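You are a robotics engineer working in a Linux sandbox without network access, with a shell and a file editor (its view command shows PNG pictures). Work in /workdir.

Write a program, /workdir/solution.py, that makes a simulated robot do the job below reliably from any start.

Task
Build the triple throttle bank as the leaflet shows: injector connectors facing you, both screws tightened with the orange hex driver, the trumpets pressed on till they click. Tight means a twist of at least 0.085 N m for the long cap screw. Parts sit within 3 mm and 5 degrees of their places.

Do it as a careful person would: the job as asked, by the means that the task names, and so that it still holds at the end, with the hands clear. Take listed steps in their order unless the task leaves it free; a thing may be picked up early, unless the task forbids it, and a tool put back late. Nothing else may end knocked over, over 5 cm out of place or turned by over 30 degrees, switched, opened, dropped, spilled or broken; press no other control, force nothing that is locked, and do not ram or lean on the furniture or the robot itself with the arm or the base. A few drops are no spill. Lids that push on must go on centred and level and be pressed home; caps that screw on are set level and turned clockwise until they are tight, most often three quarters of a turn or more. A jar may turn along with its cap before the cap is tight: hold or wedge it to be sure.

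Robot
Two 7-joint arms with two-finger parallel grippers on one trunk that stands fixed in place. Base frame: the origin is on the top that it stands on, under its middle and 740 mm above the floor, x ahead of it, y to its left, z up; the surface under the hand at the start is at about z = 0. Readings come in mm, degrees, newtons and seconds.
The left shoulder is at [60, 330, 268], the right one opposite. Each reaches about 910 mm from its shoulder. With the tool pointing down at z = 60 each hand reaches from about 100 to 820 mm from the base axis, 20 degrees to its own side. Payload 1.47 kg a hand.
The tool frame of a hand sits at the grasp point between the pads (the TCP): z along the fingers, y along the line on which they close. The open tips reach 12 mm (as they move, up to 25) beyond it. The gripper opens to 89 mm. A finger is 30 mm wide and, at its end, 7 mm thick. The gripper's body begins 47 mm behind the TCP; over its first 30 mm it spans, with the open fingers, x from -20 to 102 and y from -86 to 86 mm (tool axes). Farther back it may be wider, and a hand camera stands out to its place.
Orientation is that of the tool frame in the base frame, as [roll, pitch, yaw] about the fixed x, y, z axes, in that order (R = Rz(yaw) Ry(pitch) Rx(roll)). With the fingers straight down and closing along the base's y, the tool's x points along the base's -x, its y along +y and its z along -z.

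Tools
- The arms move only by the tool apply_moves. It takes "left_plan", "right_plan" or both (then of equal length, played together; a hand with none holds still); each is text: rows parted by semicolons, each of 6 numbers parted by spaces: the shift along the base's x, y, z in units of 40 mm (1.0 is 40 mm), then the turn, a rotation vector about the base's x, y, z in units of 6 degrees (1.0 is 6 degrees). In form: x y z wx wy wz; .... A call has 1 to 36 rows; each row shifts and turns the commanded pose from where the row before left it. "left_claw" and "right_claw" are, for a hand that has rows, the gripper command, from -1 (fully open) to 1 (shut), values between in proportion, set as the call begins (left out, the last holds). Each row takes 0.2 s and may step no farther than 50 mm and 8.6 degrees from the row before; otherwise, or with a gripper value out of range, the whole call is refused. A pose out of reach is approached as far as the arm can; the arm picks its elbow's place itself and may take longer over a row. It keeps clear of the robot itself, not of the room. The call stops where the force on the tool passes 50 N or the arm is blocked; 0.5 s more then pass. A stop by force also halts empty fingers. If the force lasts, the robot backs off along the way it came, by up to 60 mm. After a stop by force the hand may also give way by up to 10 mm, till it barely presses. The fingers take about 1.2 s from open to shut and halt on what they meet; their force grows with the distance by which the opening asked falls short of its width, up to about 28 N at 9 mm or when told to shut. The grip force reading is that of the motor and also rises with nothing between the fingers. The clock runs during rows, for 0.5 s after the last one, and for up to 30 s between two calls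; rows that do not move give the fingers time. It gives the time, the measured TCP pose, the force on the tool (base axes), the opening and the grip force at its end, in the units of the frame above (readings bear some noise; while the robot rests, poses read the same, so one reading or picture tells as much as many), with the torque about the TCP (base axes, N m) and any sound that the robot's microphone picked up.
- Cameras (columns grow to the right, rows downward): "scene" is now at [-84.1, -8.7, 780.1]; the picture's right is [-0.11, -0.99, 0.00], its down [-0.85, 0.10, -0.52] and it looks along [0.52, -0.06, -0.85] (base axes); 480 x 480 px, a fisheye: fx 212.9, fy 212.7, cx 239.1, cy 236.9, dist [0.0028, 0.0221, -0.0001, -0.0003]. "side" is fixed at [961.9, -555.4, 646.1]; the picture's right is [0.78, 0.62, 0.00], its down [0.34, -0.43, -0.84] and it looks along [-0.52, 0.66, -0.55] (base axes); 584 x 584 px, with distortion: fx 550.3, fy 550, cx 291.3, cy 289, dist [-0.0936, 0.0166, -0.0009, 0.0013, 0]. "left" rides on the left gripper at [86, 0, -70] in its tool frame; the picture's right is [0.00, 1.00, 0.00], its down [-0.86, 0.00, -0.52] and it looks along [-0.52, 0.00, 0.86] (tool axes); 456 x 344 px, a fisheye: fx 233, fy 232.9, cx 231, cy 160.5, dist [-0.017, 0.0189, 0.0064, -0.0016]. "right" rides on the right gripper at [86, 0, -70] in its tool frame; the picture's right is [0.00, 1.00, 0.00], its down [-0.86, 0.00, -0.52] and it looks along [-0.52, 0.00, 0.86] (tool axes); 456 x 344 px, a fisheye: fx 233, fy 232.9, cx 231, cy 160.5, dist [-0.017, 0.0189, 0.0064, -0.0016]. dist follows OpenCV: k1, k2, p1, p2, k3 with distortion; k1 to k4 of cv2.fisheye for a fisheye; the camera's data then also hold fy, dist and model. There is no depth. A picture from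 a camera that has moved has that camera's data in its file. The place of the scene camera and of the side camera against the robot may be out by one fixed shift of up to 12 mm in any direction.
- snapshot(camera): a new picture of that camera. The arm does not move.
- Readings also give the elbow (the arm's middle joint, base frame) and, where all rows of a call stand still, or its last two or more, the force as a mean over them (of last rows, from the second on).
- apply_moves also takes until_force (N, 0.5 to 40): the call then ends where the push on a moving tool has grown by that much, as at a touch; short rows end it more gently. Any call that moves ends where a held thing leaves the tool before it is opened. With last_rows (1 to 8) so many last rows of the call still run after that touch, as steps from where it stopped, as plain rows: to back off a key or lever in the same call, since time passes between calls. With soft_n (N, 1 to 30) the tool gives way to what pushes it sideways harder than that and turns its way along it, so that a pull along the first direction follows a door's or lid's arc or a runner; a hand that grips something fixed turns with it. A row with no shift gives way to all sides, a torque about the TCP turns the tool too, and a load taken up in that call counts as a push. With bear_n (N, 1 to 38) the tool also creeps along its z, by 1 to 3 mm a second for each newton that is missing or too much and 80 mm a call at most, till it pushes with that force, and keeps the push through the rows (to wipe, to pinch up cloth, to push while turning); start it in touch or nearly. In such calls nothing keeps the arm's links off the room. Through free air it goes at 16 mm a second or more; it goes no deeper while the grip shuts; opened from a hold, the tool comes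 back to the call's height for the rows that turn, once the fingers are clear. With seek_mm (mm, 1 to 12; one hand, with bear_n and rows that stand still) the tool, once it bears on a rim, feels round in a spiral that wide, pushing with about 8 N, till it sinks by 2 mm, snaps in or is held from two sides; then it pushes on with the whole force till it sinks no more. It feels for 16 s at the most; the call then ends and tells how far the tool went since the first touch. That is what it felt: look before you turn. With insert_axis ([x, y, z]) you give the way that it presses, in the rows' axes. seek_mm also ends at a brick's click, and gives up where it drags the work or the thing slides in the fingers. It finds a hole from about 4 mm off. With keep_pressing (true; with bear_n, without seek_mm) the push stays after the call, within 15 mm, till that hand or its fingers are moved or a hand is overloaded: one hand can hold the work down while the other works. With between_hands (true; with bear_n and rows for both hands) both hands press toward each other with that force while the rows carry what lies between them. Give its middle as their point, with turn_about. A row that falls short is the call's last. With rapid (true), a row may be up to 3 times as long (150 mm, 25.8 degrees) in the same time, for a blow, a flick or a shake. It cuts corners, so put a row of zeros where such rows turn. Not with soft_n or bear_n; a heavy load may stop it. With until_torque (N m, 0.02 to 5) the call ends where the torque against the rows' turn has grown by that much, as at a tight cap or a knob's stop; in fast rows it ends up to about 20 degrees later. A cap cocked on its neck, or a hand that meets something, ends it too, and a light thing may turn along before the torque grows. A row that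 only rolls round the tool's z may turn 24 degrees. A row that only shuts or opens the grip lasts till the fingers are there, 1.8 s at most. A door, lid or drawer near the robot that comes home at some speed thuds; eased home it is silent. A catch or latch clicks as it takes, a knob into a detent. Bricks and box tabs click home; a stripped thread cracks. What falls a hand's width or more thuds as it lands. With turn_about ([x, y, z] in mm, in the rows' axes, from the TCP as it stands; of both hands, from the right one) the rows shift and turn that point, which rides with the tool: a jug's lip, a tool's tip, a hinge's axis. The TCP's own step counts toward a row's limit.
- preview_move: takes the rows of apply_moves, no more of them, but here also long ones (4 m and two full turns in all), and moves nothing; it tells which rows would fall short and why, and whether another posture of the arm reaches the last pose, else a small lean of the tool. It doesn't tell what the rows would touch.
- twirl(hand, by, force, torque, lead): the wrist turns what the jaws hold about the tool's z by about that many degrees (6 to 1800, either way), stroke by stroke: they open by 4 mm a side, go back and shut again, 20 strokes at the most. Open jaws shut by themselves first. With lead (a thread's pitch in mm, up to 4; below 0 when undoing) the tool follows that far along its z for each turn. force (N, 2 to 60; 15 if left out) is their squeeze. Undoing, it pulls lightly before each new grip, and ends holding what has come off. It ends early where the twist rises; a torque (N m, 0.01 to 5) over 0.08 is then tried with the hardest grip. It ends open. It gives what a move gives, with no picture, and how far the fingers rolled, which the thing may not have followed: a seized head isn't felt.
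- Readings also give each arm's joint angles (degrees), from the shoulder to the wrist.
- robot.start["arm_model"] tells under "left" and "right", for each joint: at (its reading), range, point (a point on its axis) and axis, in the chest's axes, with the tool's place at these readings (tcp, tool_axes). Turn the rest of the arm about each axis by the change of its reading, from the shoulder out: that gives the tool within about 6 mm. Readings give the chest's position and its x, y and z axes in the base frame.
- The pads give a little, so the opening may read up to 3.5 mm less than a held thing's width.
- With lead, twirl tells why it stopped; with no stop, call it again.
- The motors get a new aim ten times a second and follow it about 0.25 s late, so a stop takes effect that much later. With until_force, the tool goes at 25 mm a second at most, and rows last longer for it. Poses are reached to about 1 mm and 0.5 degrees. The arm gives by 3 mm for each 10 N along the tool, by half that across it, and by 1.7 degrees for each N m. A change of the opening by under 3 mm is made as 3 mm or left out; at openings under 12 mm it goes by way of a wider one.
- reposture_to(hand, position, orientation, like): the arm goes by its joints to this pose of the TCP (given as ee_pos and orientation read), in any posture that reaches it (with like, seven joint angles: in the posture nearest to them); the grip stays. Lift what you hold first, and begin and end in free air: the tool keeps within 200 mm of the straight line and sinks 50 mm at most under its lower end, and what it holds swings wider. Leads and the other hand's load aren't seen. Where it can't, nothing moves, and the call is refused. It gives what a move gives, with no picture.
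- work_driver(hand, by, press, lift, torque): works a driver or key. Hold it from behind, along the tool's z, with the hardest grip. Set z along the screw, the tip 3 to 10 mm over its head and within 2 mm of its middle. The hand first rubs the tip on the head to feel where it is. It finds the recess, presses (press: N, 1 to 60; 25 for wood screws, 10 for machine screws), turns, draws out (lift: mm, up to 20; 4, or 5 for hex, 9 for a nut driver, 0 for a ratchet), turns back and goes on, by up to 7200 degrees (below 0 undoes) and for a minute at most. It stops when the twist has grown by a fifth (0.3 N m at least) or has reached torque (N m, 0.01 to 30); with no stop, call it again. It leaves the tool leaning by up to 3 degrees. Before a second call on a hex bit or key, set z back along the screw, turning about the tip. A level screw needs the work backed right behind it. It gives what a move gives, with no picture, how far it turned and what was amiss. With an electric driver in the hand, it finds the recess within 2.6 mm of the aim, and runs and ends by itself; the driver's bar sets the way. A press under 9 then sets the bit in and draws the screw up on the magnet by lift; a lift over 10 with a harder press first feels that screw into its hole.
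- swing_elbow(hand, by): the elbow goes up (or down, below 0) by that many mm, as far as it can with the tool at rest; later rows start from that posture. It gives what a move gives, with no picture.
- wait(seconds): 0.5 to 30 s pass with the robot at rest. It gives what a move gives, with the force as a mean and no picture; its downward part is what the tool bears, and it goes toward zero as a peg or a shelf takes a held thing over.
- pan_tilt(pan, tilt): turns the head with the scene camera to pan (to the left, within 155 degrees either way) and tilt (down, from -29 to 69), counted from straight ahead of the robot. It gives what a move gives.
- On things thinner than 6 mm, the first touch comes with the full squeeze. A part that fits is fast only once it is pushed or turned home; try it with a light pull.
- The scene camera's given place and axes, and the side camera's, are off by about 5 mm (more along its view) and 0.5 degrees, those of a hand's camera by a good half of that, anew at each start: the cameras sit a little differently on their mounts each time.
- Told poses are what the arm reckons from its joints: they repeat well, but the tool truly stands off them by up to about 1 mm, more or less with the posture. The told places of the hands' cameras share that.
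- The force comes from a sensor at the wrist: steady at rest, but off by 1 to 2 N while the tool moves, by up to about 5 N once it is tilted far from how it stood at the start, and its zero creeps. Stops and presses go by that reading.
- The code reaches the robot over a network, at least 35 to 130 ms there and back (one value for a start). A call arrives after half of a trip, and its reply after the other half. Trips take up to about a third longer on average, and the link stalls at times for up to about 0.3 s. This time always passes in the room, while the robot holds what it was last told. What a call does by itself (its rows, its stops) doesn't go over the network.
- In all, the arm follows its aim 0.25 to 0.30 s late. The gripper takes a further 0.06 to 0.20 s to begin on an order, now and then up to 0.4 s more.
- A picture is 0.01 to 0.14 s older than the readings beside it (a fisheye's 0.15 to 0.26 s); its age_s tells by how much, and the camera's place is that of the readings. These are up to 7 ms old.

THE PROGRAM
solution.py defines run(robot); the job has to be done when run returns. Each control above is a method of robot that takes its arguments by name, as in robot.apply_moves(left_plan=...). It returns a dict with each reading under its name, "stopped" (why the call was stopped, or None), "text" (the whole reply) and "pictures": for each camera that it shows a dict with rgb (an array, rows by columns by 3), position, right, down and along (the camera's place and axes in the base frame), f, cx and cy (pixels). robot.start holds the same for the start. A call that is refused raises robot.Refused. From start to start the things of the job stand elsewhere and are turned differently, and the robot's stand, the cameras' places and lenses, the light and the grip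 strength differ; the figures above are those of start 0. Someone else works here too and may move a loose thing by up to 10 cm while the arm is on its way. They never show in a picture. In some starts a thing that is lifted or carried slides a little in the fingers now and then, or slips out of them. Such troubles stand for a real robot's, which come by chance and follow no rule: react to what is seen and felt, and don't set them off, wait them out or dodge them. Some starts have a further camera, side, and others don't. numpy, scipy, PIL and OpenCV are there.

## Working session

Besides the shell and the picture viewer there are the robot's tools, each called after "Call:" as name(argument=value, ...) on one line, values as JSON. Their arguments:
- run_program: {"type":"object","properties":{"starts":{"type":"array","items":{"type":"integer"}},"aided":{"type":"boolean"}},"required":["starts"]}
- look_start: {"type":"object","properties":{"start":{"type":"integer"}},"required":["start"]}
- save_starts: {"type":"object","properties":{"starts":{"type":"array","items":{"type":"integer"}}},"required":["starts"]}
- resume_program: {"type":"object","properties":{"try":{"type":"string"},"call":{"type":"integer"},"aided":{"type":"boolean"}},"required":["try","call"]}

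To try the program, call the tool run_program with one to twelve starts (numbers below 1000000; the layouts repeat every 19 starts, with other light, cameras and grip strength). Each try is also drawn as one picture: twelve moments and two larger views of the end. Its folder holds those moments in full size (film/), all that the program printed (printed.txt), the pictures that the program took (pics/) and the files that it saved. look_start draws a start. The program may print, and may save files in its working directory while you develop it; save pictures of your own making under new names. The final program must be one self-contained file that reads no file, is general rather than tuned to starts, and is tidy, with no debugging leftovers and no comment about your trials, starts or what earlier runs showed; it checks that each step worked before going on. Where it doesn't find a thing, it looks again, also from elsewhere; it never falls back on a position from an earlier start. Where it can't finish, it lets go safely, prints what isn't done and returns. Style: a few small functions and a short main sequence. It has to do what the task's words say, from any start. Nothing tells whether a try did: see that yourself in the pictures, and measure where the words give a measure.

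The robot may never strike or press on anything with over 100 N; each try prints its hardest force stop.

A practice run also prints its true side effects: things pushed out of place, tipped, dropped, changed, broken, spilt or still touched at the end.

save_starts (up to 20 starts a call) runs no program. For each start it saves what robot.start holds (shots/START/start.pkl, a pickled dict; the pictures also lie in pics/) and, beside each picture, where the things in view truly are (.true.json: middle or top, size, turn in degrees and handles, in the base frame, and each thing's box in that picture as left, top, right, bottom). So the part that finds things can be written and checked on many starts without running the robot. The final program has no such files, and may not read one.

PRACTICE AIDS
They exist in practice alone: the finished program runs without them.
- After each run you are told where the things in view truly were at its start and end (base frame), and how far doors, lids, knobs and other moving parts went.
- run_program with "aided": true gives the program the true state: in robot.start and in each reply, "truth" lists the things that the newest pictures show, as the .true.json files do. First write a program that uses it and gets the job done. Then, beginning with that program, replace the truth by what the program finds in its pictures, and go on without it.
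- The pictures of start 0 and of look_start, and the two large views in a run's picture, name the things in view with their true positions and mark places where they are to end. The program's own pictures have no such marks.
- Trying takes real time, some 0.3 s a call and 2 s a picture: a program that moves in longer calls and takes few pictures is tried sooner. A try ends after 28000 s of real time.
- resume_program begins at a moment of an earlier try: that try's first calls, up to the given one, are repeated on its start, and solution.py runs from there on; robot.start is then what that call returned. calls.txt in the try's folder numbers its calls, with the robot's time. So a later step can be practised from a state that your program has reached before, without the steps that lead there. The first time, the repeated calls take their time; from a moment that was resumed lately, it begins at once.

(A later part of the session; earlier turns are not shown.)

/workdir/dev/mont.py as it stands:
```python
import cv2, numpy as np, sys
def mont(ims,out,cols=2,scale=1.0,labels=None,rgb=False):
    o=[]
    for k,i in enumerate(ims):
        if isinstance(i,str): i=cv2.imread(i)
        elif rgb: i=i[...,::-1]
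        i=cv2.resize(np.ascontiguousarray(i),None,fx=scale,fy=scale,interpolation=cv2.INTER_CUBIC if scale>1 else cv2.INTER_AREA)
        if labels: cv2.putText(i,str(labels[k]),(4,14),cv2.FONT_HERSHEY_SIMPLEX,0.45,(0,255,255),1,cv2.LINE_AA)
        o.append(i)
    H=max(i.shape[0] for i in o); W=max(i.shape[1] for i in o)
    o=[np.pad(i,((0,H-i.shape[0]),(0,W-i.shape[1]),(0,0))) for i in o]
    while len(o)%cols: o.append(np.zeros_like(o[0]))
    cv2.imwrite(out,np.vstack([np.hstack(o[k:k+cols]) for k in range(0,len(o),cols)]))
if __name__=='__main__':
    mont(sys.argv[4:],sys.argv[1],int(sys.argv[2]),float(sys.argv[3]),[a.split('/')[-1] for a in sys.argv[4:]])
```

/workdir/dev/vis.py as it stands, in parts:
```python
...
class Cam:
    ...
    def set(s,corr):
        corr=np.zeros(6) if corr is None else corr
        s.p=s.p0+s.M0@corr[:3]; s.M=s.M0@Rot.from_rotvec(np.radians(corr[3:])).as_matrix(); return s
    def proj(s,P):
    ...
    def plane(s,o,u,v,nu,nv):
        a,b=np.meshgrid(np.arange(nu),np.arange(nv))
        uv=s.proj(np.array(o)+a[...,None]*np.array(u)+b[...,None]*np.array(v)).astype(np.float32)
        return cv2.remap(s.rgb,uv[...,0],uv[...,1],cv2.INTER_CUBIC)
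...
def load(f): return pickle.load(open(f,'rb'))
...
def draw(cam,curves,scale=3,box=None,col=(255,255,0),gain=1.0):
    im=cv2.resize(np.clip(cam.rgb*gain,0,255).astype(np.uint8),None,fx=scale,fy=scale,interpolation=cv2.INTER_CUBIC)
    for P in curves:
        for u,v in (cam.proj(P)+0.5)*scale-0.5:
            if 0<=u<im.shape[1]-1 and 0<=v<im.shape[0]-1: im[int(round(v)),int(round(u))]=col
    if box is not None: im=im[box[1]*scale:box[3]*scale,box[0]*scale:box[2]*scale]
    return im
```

View /workdir/my/a.png

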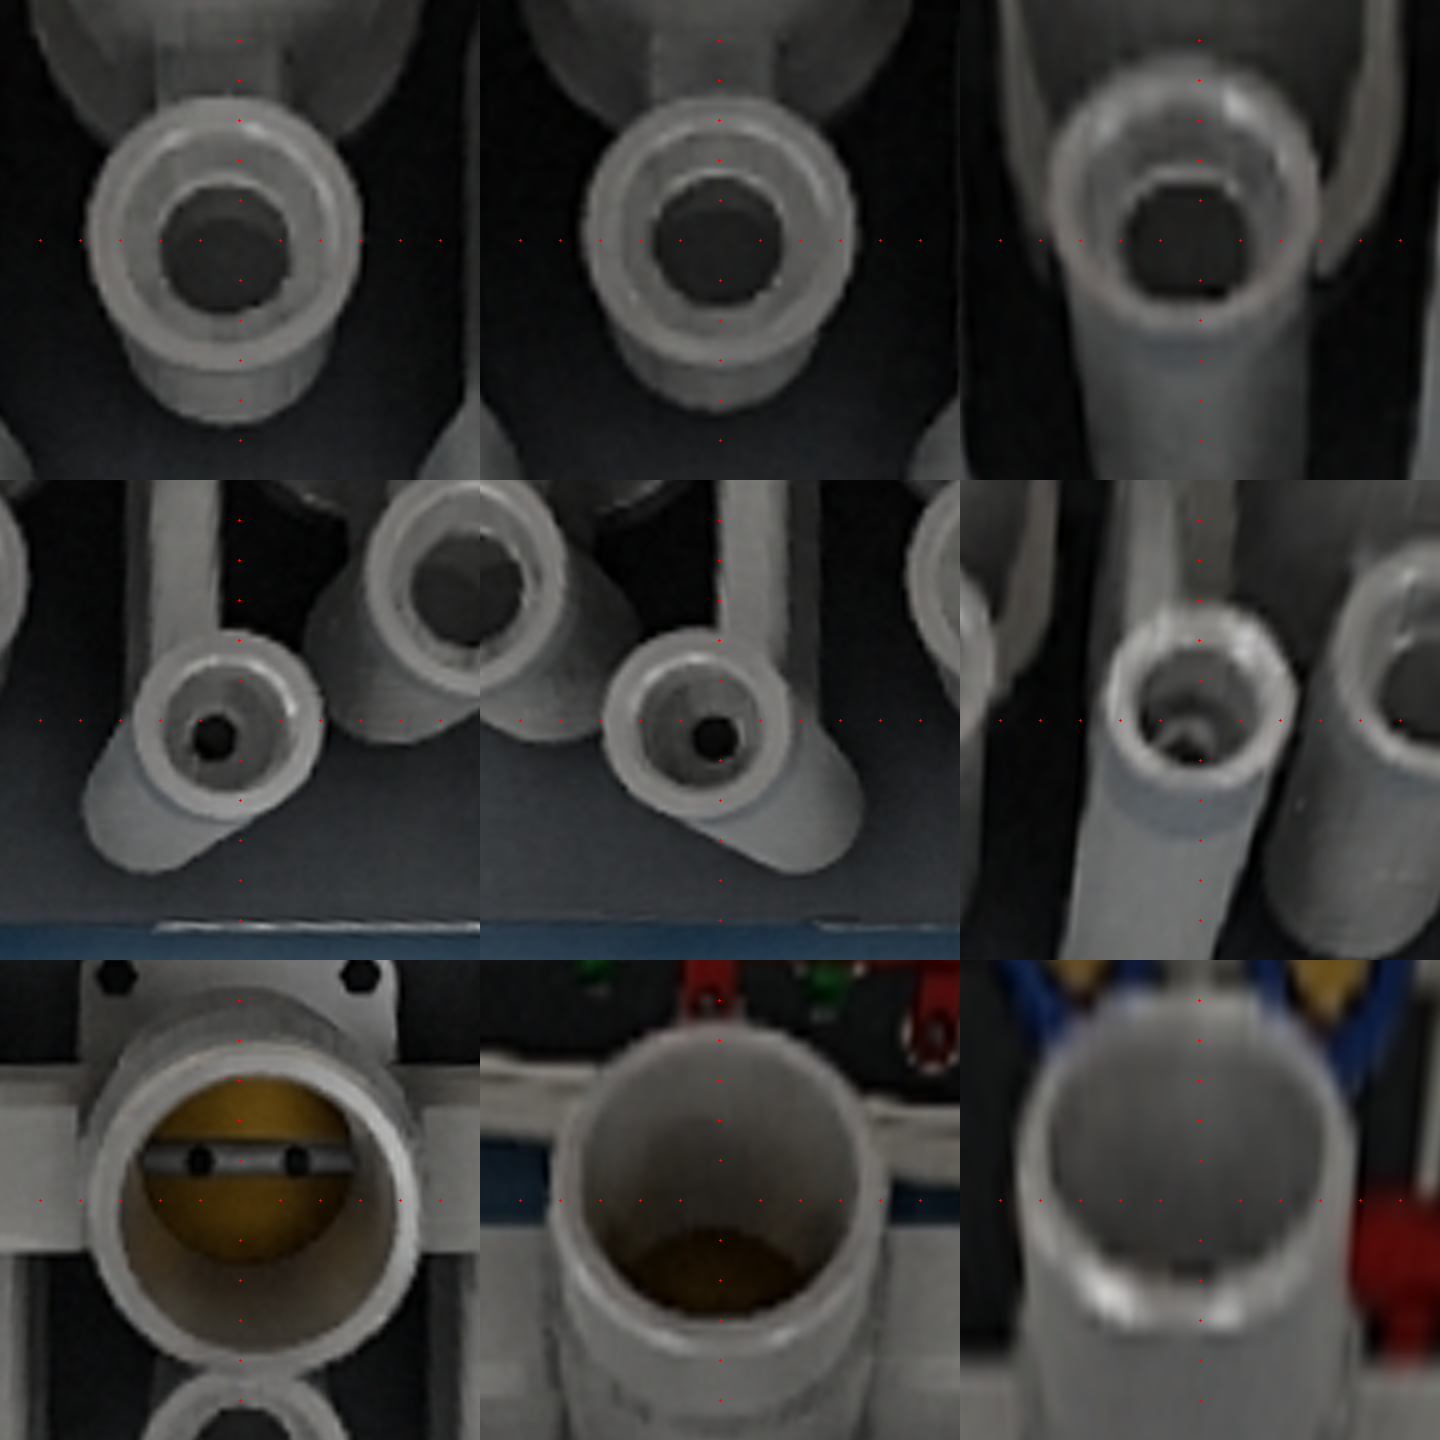

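```bash
cd /workdir
cat > dev/xlib.py <<'E'
import numpy as np, pickle, os, time
from scipy.spatial.transform import Rotation as Rot
np.set_printoptions(precision=2,suppress=True,linewidth=160)
def R_of(o): return Rot.from_euler('xyz',o,degrees=True).as_matrix()
def down(yaw): return R_of([180,0,yaw])
def Rz(a): return Rot.from_euler('z',a,degrees=True).as_matrix()
def Ry(a): return Rot.from_euler('y',a,degrees=True).as_matrix()
def wrap(a): return (a+180)%360-180
def tip(w): return 12+np.sqrt(55**2-(w/2-8.9)**2)-42.04
SH={'left':np.array([60,330]),'right':np.array([60,-330])}
class X:
    def __init__(s,robot):
        s.r=robot; s.last=robot.start; s.log=[]; s.cmd={}
        for h in SH: s.sync(h)
    def sync(s,h): s.cmd[h]=[s.pos(h),s.R(h)]
    def pos(s,h): return np.array(s.last[h+'_ee_pos'],float)
    def R(s,h): return R_of(s.last[h+'_orientation'])
    def F(s,h): return np.array(s.last[h+'_contact_force'])
    def call(s,name,**k):
        r=getattr(s.r,name)(**k); 
        if 'clock' in r: s.last=r
        return r
    def az(s,h,p): return np.degrees(np.arctan2(p[1]-SH[h][1],p[0]-SH[h][0]))
    def rel(s,h,p,R): return wrap(np.degrees(np.arctan2(R[1,1],R[0,1]))+90-s.az(h,p))
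    def go(s,h,p,R=None,w=None,step=40,hold=0,**k):
        p0,R0=s.cmd[h]; p=np.array(p,float); R=R0 if R is None else R
        r0=s.rel(h,p0,R0); j7=s.last[h+'_joint angles'][6]*(1 if h=='left' else -1)
        r0=j7+wrap(r0-j7)
        dy=s.rel(h,p,R)+s.az(h,p)-r0-s.az(h,p0)
        T=Rot.from_matrix(Rz(-dy)@R@R0.T).as_rotvec(degrees=True)
        n=max(1,int(np.ceil(max(np.linalg.norm(p-p0)/step,(abs(dy)+np.linalg.norm(T))/8))))
        Rs=[Rz(dy*i/n)@Rot.from_rotvec(T*i/n,degrees=True).as_matrix()@R0 for i in range(n+1)]
        rows=[np.r_[(p-p0)/n/40,Rot.from_matrix(Rs[i+1]@Rs[i].T).as_rotvec(degrees=True)/6] for i in range(n)]+[np.zeros(6)]*hold
        s.cmd[h]=[p,R]
        while rows:
            a={h+'_plan':'; '.join(' '.join('%.5f'%v for v in r) for r in rows[:36])}
            if w is not None: a[h+'_claw']=float(np.clip(1-w/44.5,-1,1))
            r=s.call('apply_moves',**a,**k); rows=rows[36:]
            if r['stopped']: print('STOP',r['stopped']); s.sync(h); break
        if np.linalg.norm(s.pos(h)-s.cmd[h][0])>3 and not k: print('off',s.pos(h),s.cmd[h][0])
        return r
    def grip(s,h,w):
        r=s.call('apply_moves',**{h+'_plan':'0 0 0 0 0 0',h+'_claw':float(np.clip(1-w/44.5,-1,1))}); return r
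    def st(s,h,tag=''):
        r=s.last; extra={k:v for k,v in r.items() if not k.startswith(('left','right','chest','head','text','truth','pictures','clock','arm_model')) and v is not None}
        print(tag,'t',r['clock'],s.pos(h),r[h+'_orientation'],'F',r[h+'_contact_force'],'T',r[h+'_wrist_torque'],'w',r[h+'_width'],r[h+'_grip_force'],extra)
    def snap(s,cam,tag,settle=True):
        if settle: s.call('wait',seconds=0.5)
        r=s.call('snapshot',camera=cam)
        d=dict(r['pictures'][cam]); d['tag']=tag; d['cam']=cam
        for h in('left','right'):
            d[h+'_pos']=s.pos(h); d[h+'_R']=s.R(h); d[h+'_w']=s.last[h+'_width']; d[h+'_q']=s.last[h+'_joint angles']
        d['truth']=r.get('truth')
        s.log.append(d); return d
    def view(s,h,target,yaw,dist,tilt,tag,ang=5):
        R=down(yaw)@Ry(-tilt); a=np.radians(31-ang)
        tcp=np.array(target)-R@(np.array([86,0,-70])+dist*np.array([-np.sin(a),0,np.cos(a)]))
        s.go(h,tcp,R); return s.snap(h,tag)
    def save(s,name='log.pkl'): pickle.dump(s.log,open(name,'wb'))
E
cat > solution.py <<'E'
import sys; sys.path.insert(0,'/workdir/dev')
from xlib import *
def run(robot):
    x=X(robot); h='right'
    x.go('left',[450,450,330],down(-90))
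    x.go(h,[450,-25,250],down(180))
    for yaw in (180,135,90,45,0,-45,-90):
        x.view(h,[450,-25,60],yaw,170,0,f'body_{yaw}',ang=12)
    for yaw in (-45,0,45):
        x.view(h,[450,-25,60],yaw,170,0,f'body2_{yaw}',ang=28)
    for y in (-105,-25,55):
        x.view(h,[470,y,60],0,140,0,f'bodyn_{y}',ang=15)
    for y in (55,-25,-105):
        x.view(h,[440,y,50],0,200,25,f'bodyt_{y}',ang=15)
    x.go(h,[450,-105,220],down(0))
    for w in (89,54,25,0):
        x.grip(h,w); x.snap(h,f'w{w}'); x.snap('side',f'sw{w}')
    x.go(h,[450,-105,220],down(-45),w=89); x.snap('side','s-45')
    x.go(h,[450,-105,220],down(45)); x.snap('side','s45')
    x.go(h,[450,-400,250],down(0))
    h='left'
    x.go(h,[450,-25,250],down(-90))
    for yaw in (-180,-135,-90,-45,0,45,90):
        x.view(h,[450,-25,60],yaw,170,0,f'bodyL_{yaw}',ang=12); print(x.last['left_joint angles'],x.last['left_elbow'])
    x.save()
E
```

```text
(no output)
```

Call:
run_program(starts=[4,17])

```text
start 4: the program ran to its end; ended at 107 s after 100 calls; force stops 0; side effects: none; picture: runs/005_start4/film.png
truly, at the start (base frame, mm): seat seal middle [599.0, -99.0, 6.0], turned 42.0 degrees; rail injector middle [447.0, -211.0, 34.0], turned 135.0 degrees; seat seal middle [575.0, -480.0, 6.0], turned 2.0 degrees; rail injector middle [333.0, -167.0, 34.0], turned 47.0 degrees; seat seal middle [566.0, -172.0, 6.0], turned -50.0 degrees; rail injector middle [476.0, -459.0, 34.0], turned 70.0 degrees; rail spacer middle [542.0, -32.0, 15.0], turned -157.0 degrees; rail spacer middle [526.0, -317.0, 15.0], turned -35.0 degrees; fuel rail middle [574.0, 114.0, 16.0], turned 88.0 degrees; long cap screw middle [490.0, 203.0, 30.0], turned 90.0 degrees; long cap screw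 middle [490.0, 247.0, 30.0], turned 90.0 degrees; intake trumpet middle [372.0, 252.0, 23.0], turned -99.0 degrees; intake trumpet middle [563.0, 434.0, 23.0], turned -134.0 degrees; intake trumpet middle [424.0, 331.0, 23.0], turned -167.0 degrees; triple bank leaflet middle [185.0, -23.0, 133.0], turned 88.0 degrees; large hex driver middle [570.0, 325.0, 80.0], turned 90.0 degrees
truly, at the end (base frame, mm): seat seal middle [599.0, -99.0, 6.0], turned 42.0 degrees; rail injector middle [447.0, -211.0, 34.0], turned 135.0 degrees; seat seal middle [575.0, -480.0, 6.0], turned 2.0 degrees; rail injector middle [333.0, -167.0, 34.0], turned 47.0 degrees; seat seal middle [566.0, -172.0, 6.0], turned -50.0 degrees; rail injector middle [476.0, -459.0, 34.0], turned 70.0 degrees; rail spacer middle [542.0, -32.0, 15.0], turned -157.0 degrees; rail spacer middle [526.0, -317.0, 15.0], turned -35.0 degrees; fuel rail middle [574.0, 114.0, 16.0], turned 88.0 degrees; long cap screw middle [490.0, 203.0, 30.0], turned 90.0 degrees; long cap screw middle [490.0, 247.0, 30.0], turned 90.0 degrees; intake trumpet middle [372.0, 252.0, 23.0], turned -99.0 degrees; intake trumpet middle [563.0, 434.0, 23.0], turned -134.0 degrees; intake trumpet middle [424.0, 331.0, 23.0], turned -167.0 degrees; triple bank leaflet middle [185.0, -23.0, 133.0], turned 88.0 degrees; large hex driver middle [570.0, 325.0, 80.0], turned 90.0 degrees
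[41.5, 19.6, -1.6, 104.7, 0.7, 55.7, -140.2] [172.0, 233.0, 525.9]
[44.9, 16.0, -6.5, 110.0, 2.2, 54.1, -97.5] [157.1, 242.0, 535.0]
[52.3, 12.2, -13.4, 115.5, 3.5, 52.7, -52.9] [138.1, 249.1, 543.9]
[56.8, 10.4, -15.4, 118.0, 3.4, 52.0, -5.3] [128.1, 252.0, 546.8]
[60.9, 12.2, -17.2, 115.8, 4.3, 52.7, 41.3] [127.0, 241.1, 543.9]
[67.8, 16.9, -24.2, 110.4, 8.4, 54.7, 84.6] [129.0, 216.9, 534.0]
[70.4, 21.8, -29.2, 104.8, 12.7, 56.8, 126.0] [135.0, 196.0, 522.9]

start 17: the program ran to its end; ended at 105 s after 100 calls; force stops 0; side effects: none; picture: runs/005_start17/film.png
truly, at the start (base frame, mm): seat seal middle [455.0, -286.0, 6.0], turned 106.0 degrees; rail injector middle [542.0, -290.0, 34.0], turned 165.0 degrees; seat seal middle [233.0, -431.0, 6.0], turned 128.0 degrees; rail injector middle [598.0, -384.0, 34.0], turned 153.0 degrees; seat seal middle [258.0, -260.0, 6.0], turned 35.0 degrees; rail injector middle [422.0, -505.0, 34.0], turned -162.0 degrees; rail spacer middle [326.0, -87.0, 15.0], turned 3.0 degrees; rail spacer middle [636.0, -231.0, 15.0], turned 65.0 degrees; fuel rail middle [585.0, 6.0, 16.0], turned -90.0 degrees; long cap screw middle [490.0, 203.0, 30.0], turned 90.0 degrees; long cap screw middle [490.0, 247.0, 30.0], turned 90.0 degrees; intake trumpet middle [437.0, 487.0, 23.0], turned -67.0 degrees; intake trumpet middle [579.0, 238.0, 23.0], turned 122.0 degrees; intake trumpet middle [427.0, 373.0, 23.0], turned 51.0 degrees; triple bank leaflet middle [171.0, 11.0, 133.0], turned 92.0 degrees; large hex driver middle [570.0, 325.0, 80.0], turned 90.0 degrees
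truly, at the end (base frame, mm): seat seal middle [455.0, -286.0, 6.0], turned 106.0 degrees; rail injector middle [542.0, -290.0, 34.0], turned 165.0 degrees; seat seal middle [233.0, -431.0, 6.0], turned 128.0 degrees; rail injector middle [598.0, -384.0, 34.0], turned 153.0 degrees; seat seal middle [258.0, -260.0, 6.0], turned 35.0 degrees; rail injector middle [422.0, -505.0, 34.0], turned -162.0 degrees; rail spacer middle [326.0, -87.0, 15.0], turned 3.0 degrees; rail spacer middle [636.0, -231.0, 15.0], turned 65.0 degrees; fuel rail middle [585.0, 6.0, 16.0], turned -90.0 degrees; long cap screw middle [490.0, 203.0, 30.0], turned 90.0 degrees; long cap screw middle [490.0, 247.0, 30.0], turned 90.0 degrees; intake trumpet middle [437.0, 487.0, 23.0], turned -67.0 degrees; intake trumpet middle [579.0, 238.0, 23.0], turned 122.0 degrees; intake trumpet middle [427.0, 373.0, 23.0], turned 51.0 degrees; triple bank leaflet middle [171.0, 11.0, 133.0], turned 92.0 degrees; large hex driver middle [570.0, 325.0, 80.0], turned 90.0 degrees
[28.7, 20.3, 12.7, 104.4, -5.2, 56.1, -136.2] [186.0, 248.0, 525.1]
[31.9, 16.1, 7.5, 109.9, -2.5, 54.2, -94.5] [168.0, 255.0, 535.1]
[35.9, 11.9, 3.8, 115.7, -0.8, 52.4, -49.9] [148.1, 262.2, 544.1]
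[40.5, 10.2, 1.5, 118.1, -0.3, 51.5, -2.9] [138.0, 262.0, 547.1]
[45.3, 11.5, -0.7, 116.1, 0.0, 52.1, 44.5] [138.1, 252.0, 544.9]
[52.9, 15.7, -7.9, 110.5, 2.6, 53.9, 88.8] [144.0, 231.1, 536.1]
[56.3, 20.0, -13.1, 104.9, 5.5, 55.8, 130.8] [152.0, 213.0, 526.1]
```

```bash
cd /workdir; cat >> dev/vis.py <<'E'
def normals(cam,P,T):
    uv=cam.proj(P); t=cam.proj(P+0.1*T)-uv
    t/=np.linalg.norm(t,axis=-1,keepdims=True)+1e-12
    return uv,np.stack([t[...,1],-t[...,0]],-1)
def find_edges(img,uv,n,pol,S):
    s=np.arange(-S-1,S+1.01,0.5)
    q=uv[:,None]+s[None,:,None]*n[:,None]
    q=q.astype(np.float32)
    pr=cv2.remap(img,q[...,0],q[...,1],cv2.INTER_CUBIC,borderMode=cv2.BORDER_REPLICATE)
    g=pr[:,2:]-pr[:,:-2]; s=s[1:-1]
    if g.ndim==3: g=np.linalg.norm(g,axis=2)
    else: g=np.where(pol[:,None]==0,abs(g),g*pol[:,None])
    pk=(g[:,1:-1]>=g[:,:-2])&(g[:,1:-1]>g[:,2:])
    sc=np.where(pk,g[:,1:-1],0)*np.exp(-0.5*(s[1:-1]/S)**2)
    k=sc.argmax(1)+1; i=np.arange(len(k))
    a,b,c=g[i,k-1],g[i,k],g[i,k+1]
    off=s[k]+0.25*(a-c)/np.minimum(a-2*b+c,-1e-6)
    ok=(sc.max(1)>0)&(uv[:,0]>4)&(uv[:,1]>4)&(uv[:,0]<img.shape[1]-5)&(uv[:,1]<img.shape[0]-5)
    return np.where(ok,off,0),np.where(ok,b,0)
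def ring(c,r,n=40):
    a=np.arange(n)*2*np.pi/n
    return np.array(c,float)+r*np.c_[np.cos(a),np.sin(a),0*a],np.c_[-np.sin(a),np.cos(a),0*a]
def grey(rgb,s=0.6): return cv2.GaussianBlur(rgb.astype(np.float32).mean(2),(0,0),s)
E
cat > dev/fitbody.py <<'E'
import sys; sys.path.insert(0,'/workdir/dev')
from vis import *
from mont import mont
np.set_printoptions(precision=2,suppress=True,linewidth=160)
names=dict(x=450,y=-25,yaw=0,pitch=80,zs=42,rs=17,zh=36,rh=8.4,px=25,zp=62,rp=11.7,zph=54,rph=3,bx=-51,zb=78,rbo=20.5,rbi=17.2)
K=list(names)
def model(v,cam):
    m=dict(zip(K,v)); out=[]
    R=Rot.from_euler('z',m['yaw'],degrees=True).as_matrix(); o=np.array([m['x'],m['y'],0])
    def add(c,r,pol,n,hole=None):
        P,T=ring(c,r,n); P=P@R.T+o; T=T@R.T; vis=np.ones(n,bool)
        if hole:
            q=P+(cam.p-P)*((hole[0]-P[:,2])/(cam.p[2]-P[:,2]))[:,None]
            vis=np.linalg.norm(q[:,:2]-(np.array(c)@R.T+o)[:2],axis=1)<hole[1]
        out.append((P,T,np.full(n,pol),vis))
    for k in (-1,0,1):
        y=k*m['pitch']
        add([0,y,m['zs']],m['rs'],1,40); add([0,y,m['zh']],m['rh'],-1,28,(m['zs'],11.5))
        add([m['bx'],y,m['zb']],m['rbo'],1,40); add([m['bx'],y,m['zb']],m['rbi'],-1,40)
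    for k in (-.5,.5):
        y=k*m['pitch']
        add([m['px'],y,m['zp']],m['rp'],1,32); add([m['px'],y,m['zph']],m['rph'],-1,12,(m['zp'],7))
    return [np.concatenate(a) for a in zip(*out)]
def fit(ds,v0,c0=np.zeros(6),fixed=()):
    cams=[Cam(d) for d in ds]; G=[grey(d['rgb']) for d in ds]
    x=np.r_[v0,c0]; nv=len(v0)
    for S in (7,6,5,4,3,2.5,2,2,1.5,1.5,1.5):
        Js=[];rs=[];ws=[];per=[]
        for c,g in zip(cams,G):
            c.set(x[nv:]); P,T,pol,vis=model(x[:nv],c); uv,n=normals(c,P,T)
            off,st=find_edges(g,uv,n,pol,S)
            J=np.zeros((len(P),len(x)))
            for j in range(len(x)):
                y=x.copy(); y[j]+=0.01; c.set(y[nv:])
                J[:,j]=((c.proj(model(y[:nv],c)[0])-uv)*n).sum(1)/0.01
            w=vis*(uv[:,1]<195)*np.clip(st/8,0,1)/(1+(off/(0.3*S))**2)**2
            Js.append(J);rs.append(off);ws.append(w)
        J=np.vstack(Js);r=np.concatenate(rs);w=np.concatenate(ws)
        lam=np.full(len(x),1.0); lam[2:nv]=300 if S>3 else 1
        for f in fixed: lam[K.index(f)]=1e9
        x+=np.linalg.solve(J.T@(J*w[:,None])+np.diag(lam),J.T@(w*r))
    for c,d,J,r,w in zip(cams,ds,Js,rs,ws):
        c.set(x[nv:]); A=J[:,:2]; print('   ',d['tag'],np.linalg.solve(A.T@(A*w[:,None]),A.T@(w*r)),round(w.sum()),end='')
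    print(); print({k:round(float(a),2) for k,a in zip(K,x)},x[nv:])
    return x,cams
if __name__=='__main__':
  for f in ('runs/005_start4/log.pkl','runs/005_start17/log.pkl'):
    L=load(f)
    for h in ('right','left'):
        ds=[d for d in L if d['cam']==h and d['tag'].startswith('body')]
        x,cams=fit(ds,np.array(list(names.values()),float))
        if h=='right': keep=[draw(c,[model(x[:len(K)],c)[0]],3,(60,0,400,220)) for c in cams[2::3]]
  mont(keep[:4],'my/a.png',2,1,rgb=True)
E
python3 dev/fitbody.py
```

```text
    body_180 [0.04 0.14] 251    body_135 [ 0.02 -0.09] 276    body_90 [-0.12  0.04] 198    body_45 [-0.02  0.09] 264    body_0 [-0.07 -0.12] 257    body_-45 [ 0.01 -0.12] 247    body_-90 [0.06 0.03] 211    body2_-45 [-0.03  0.06] 231    body2_0 [ 0.11 -0.14] 249    body2_45 [-0.07  0.01] 232    bodyn_-105 [ 0.08 -0.02] 226    bodyn_-25 [-0.12 -0.02] 207    bodyn_55 [ 0.12 -0.01] 211    bodyt_55 [-0.08  0.03] 265    bodyt_-25 [0.04 0.07] 277    bodyt_-105 [-0.09  0.09] 263
{'x': 449.96, 'y': -26.15, 'yaw': -0.09, 'pitch': 80.0, 'zs': 49.25, 'rs': 16.58, 'zh': 44.3, 'rh': 8.14, 'px': 24.97, 'zp': 66.24, 'rp': 11.56, 'zph': 59.19, 'rph': 2.91, 'bx': -49.93, 'zb': 83.77, 'rbo': 20.51, 'rbi': 16.73} [-1.76 -0.39  2.07 -0.15  0.1  -0.04]
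    bodyL_-180 [0.03 0.02] 334    bodyL_-135 [0.01 0.01] 304    bodyL_-90 [-0.07 -0.08] 219    bodyL_-45 [0.04 0.02] 285    bodyL_0 [0.   0.05] 301    bodyL_45 [-0.04 -0.07] 283    bodyL_90 [-0.01  0.04] 243
{'x': 449.99, 'y': -23.58, 'yaw': 0.01, 'pitch': 80.74, 'zs': 42.97, 'rs': 16.83, 'zh': 37.99, 'rh': 8.1, 'px': 25.23, 'zp': 60.22, 'rp': 11.73, 'zph': 53.08, 'rph': 2.78, 'bx': -50.4, 'zb': 78.15, 'rbo': 20.73, 'rbi': 16.85} [-0.87 -1.52  4.15  0.18  0.29 -0.  ]
    body_180 [ 0.04 -0.03] 307    body_135 [ 0.01 -0.03] 284    body_90 [0.01 0.07] 218    body_45 [-0.02  0.04] 287    body_0 [ 0.01 -0.01] 299    body_-45 [0.08 0.03] 273    body_-90 [-0.1   0.06] 202    body2_-45 [-0.02 -0.11] 213    body2_0 [-0.04  0.02] 326    body2_45 [ 0.01 -0.02] 257    bodyn_-105 [-0.01  0.05] 231    bodyn_-25 [-0.05  0.  ] 231    bodyn_55 [0.12 0.01] 210    bodyt_55 [-0.13 -0.  ] 244    bodyt_-25 [-0.05 -0.02] 279    bodyt_-105 [-0.01 -0.06] 249
{'x': 450.1, 'y': -25.52, 'yaw': -0.01, 'pitch': 80.01, 'zs': 48.82, 'rs': 16.68, 'zh': 43.81, 'rh': 8.01, 'px': 24.94, 'zp': 65.91, 'rp': 11.63, 'zph': 58.74, 'rph': 2.79, 'bx': -50.04, 'zb': 83.3, 'rbo': 20.6, 'rbi': 16.68} [ 2.43  1.07 -0.11 -0.09 -0.01 -0.37]
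    bodyL_-180 [0.03 0.05] 331    bodyL_-135 [ 0.02 -0.01] 286    bodyL_-90 [-0.06  0.03] 229    bodyL_-45 [ 0.08 -0.02] 268    bodyL_0 [ 0.08 -0.05] 259    bodyL_45 [-0.13 -0.08] 230    bodyL_90 [-0.08  0.06] 204
{'x': 450.44, 'y': -25.41, 'yaw': -0.66, 'pitch': 81.68, 'zs': 42.71, 'rs': 17.04, 'zh': 37.76, 'rh': 8.2, 'px': 25.43, 'zp': 60.22, 'rp': 11.89, 'zph': 52.9, 'rph': 2.81, 'bx': -51.06, 'zb': 78.17, 'rbo': 21.0, 'rbi': 17.04} [-0.49 -5.28  0.26 -0.2   0.01  0.37]
```

View /workdir/my/a.png

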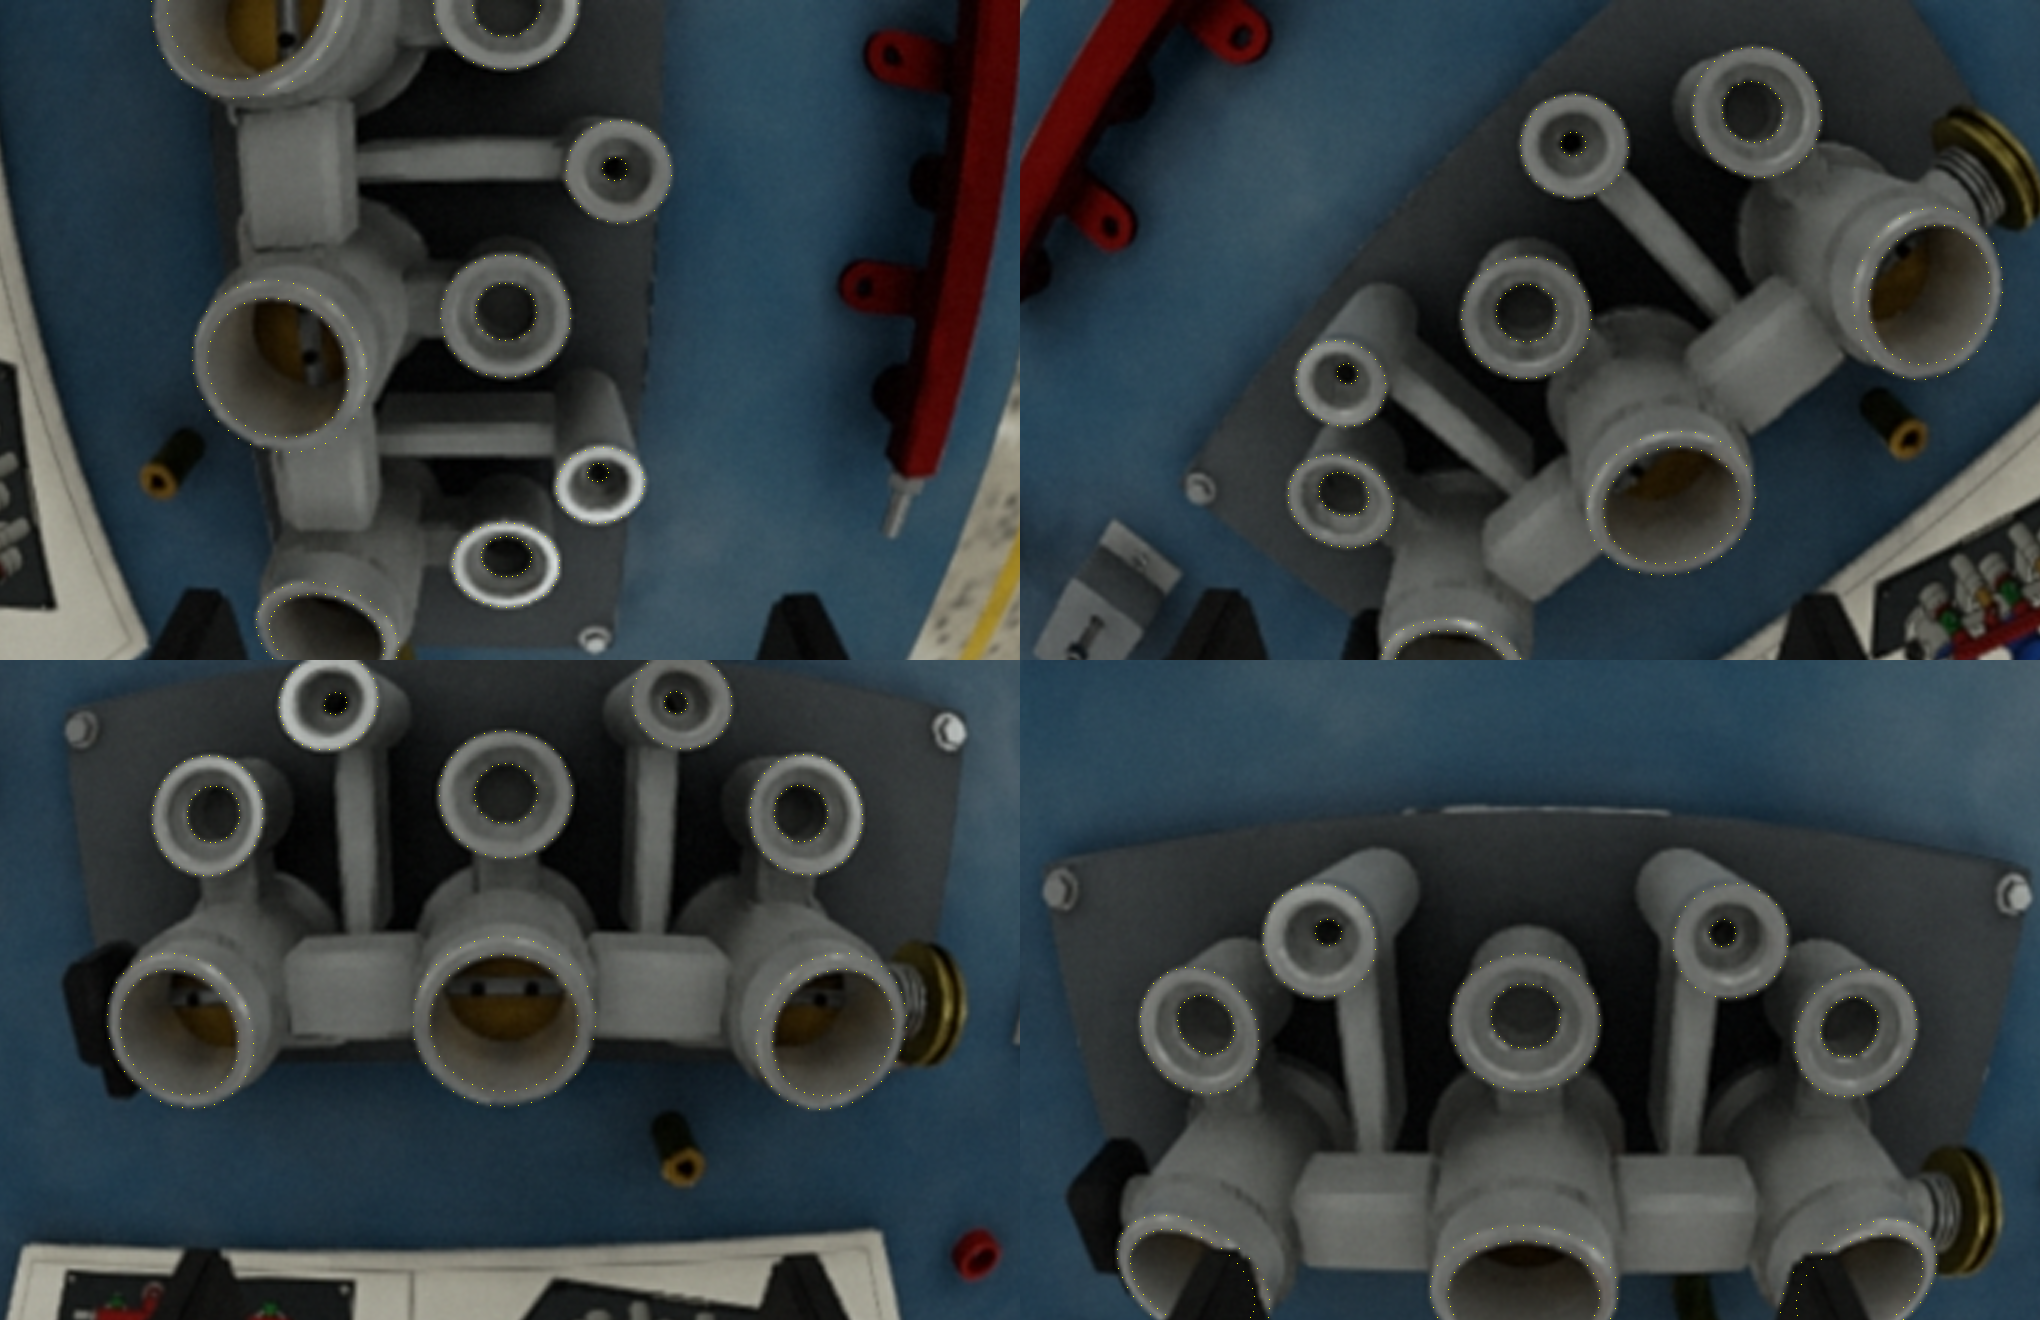

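```bash
cd /workdir
cat > dev/t3.py <<'E'
import sys; sys.path.insert(0,'/workdir/dev')
from fitbody import *
L=load('runs/003_start0/log.pkl'); D={d['tag']:d for d in L}
v0=np.array([450,75,0,80,49,16.6,44,8.1,25,66,11.6,59,2.85,-50,83.5,20.55,16.7])
C={}
for h in ('right','left'):
    x,_=fit([d for d in L if d['cam']==h and d['tag'].startswith('body')],v0,fixed=K[3:]); C[h]=x[-6:]
pickle.dump(C,open('my/c003.pkl','wb'))
def side(tag,c,half,ztop,sc):
    cam=Cam(D[tag],C[D[tag]['cam']]); d=cam.p[:2]-c; d/=np.linalg.norm(d); u=np.array([-d[1],d[0],0])
    im=cam.plane(np.r_[c,ztop]-half*u,u/sc,[0,0,-1/sc],int(2*half*sc),int((ztop+12)*sc))
    im=np.clip(im*1.5,0,255).astype(np.uint8)
    for z in range(0,int(ztop),5):
        for r in range(-int(half)//5*5,int(half),5): cv2.circle(im,(int((half+r)*sc),int((ztop-z)*sc)),1 if (z%10 or r%10) else 2,(255,255,0),-1)
    return im
ims=[side(t,np.array([486,-298.]),28,80,8) for t in('inj_-55','inj_35','inj_125')]
mont(ims,'my/a.png',3,1,rgb=True)
ims=[]
for z in (32,14):
    cam=Cam(D['rail0'],C['right']); a=np.radians(91); u=np.array([np.cos(a),np.sin(a),0]); v=np.array([np.sin(a),-np.cos(a),0]); sc=6
    im=cam.plane(np.array([617,83,z])-130*u-35*v,u/sc,v/sc,260*sc,70*sc); im=np.clip(im*1.5,0,255).astype(np.uint8)
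    for i in range(0,260,10):
        for j in range(5,70,10): cv2.circle(im,(i*sc,j*sc),3 if i==130 and j==35 else 1,(255,255,0),-1)
    ims.append(im)
mont(ims,'my/b.png',1,1,rgb=True)
E
python3 dev/t3.py
```

```text
    body_180 [-0.01 -0.01] 308    body_135 [ 0.08 -0.03] 262    body_90 [-0.08  0.05] 249    body_45 [-0.23  0.16] 177    body_0 [0.11 0.07] 265    body_-45 [ 0.27 -0.11] 157    body_-90 [-0.06  0.3 ] 164    body_-45 [-0.21 -0.09] 176    body_0 [-0.22  0.03] 215    bodyn_0 [ 0.06 -0.36] 118    bodyn_75 [ 0.08 -0.15] 158    bodyn_150 [ 0.12 -0.08] 176    bodyt_150 [-0.02  0.09] 251    bodyt_75 [ 0.13 -0.06] 235    bodyt_0 [-0.15  0.35] 161
{'x': 449.84, 'y': 75.09, 'yaw': 0.11, 'pitch': 80.0, 'zs': 49.0, 'rs': 16.6, 'zh': 44.0, 'rh': 8.1, 'px': 25.0, 'zp': 66.0, 'rp': 11.6, 'zph': 59.0, 'rph': 2.85, 'bx': -50.0, 'zb': 83.5, 'rbo': 20.55, 'rbi': 16.7} [-1.69  1.77 -0.87 -0.    0.   -0.1 ]
    bodyL_180 [-0.03 -0.17] 129    bodyL_240 [0.28 0.41] 75    bodyL_300 [-0.1  -0.03] 171    bodyL_0 [ 0.03 -0.11] 190    bodyL_60 [-0.01  0.14] 179
{'x': 448.98, 'y': 74.35, 'yaw': 0.49, 'pitch': 80.0, 'zs': 49.0, 'rs': 16.6, 'zh': 44.0, 'rh': 8.1, 'px': 25.0, 'zp': 66.0, 'rp': 11.6, 'zph': 59.0, 'rph': 2.85, 'bx': -50.0, 'zb': 83.5, 'rbo': 20.55, 'rbi': 16.7} [-0.68 -0.13 -2.88 -0.49  0.3  -0.81]
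```

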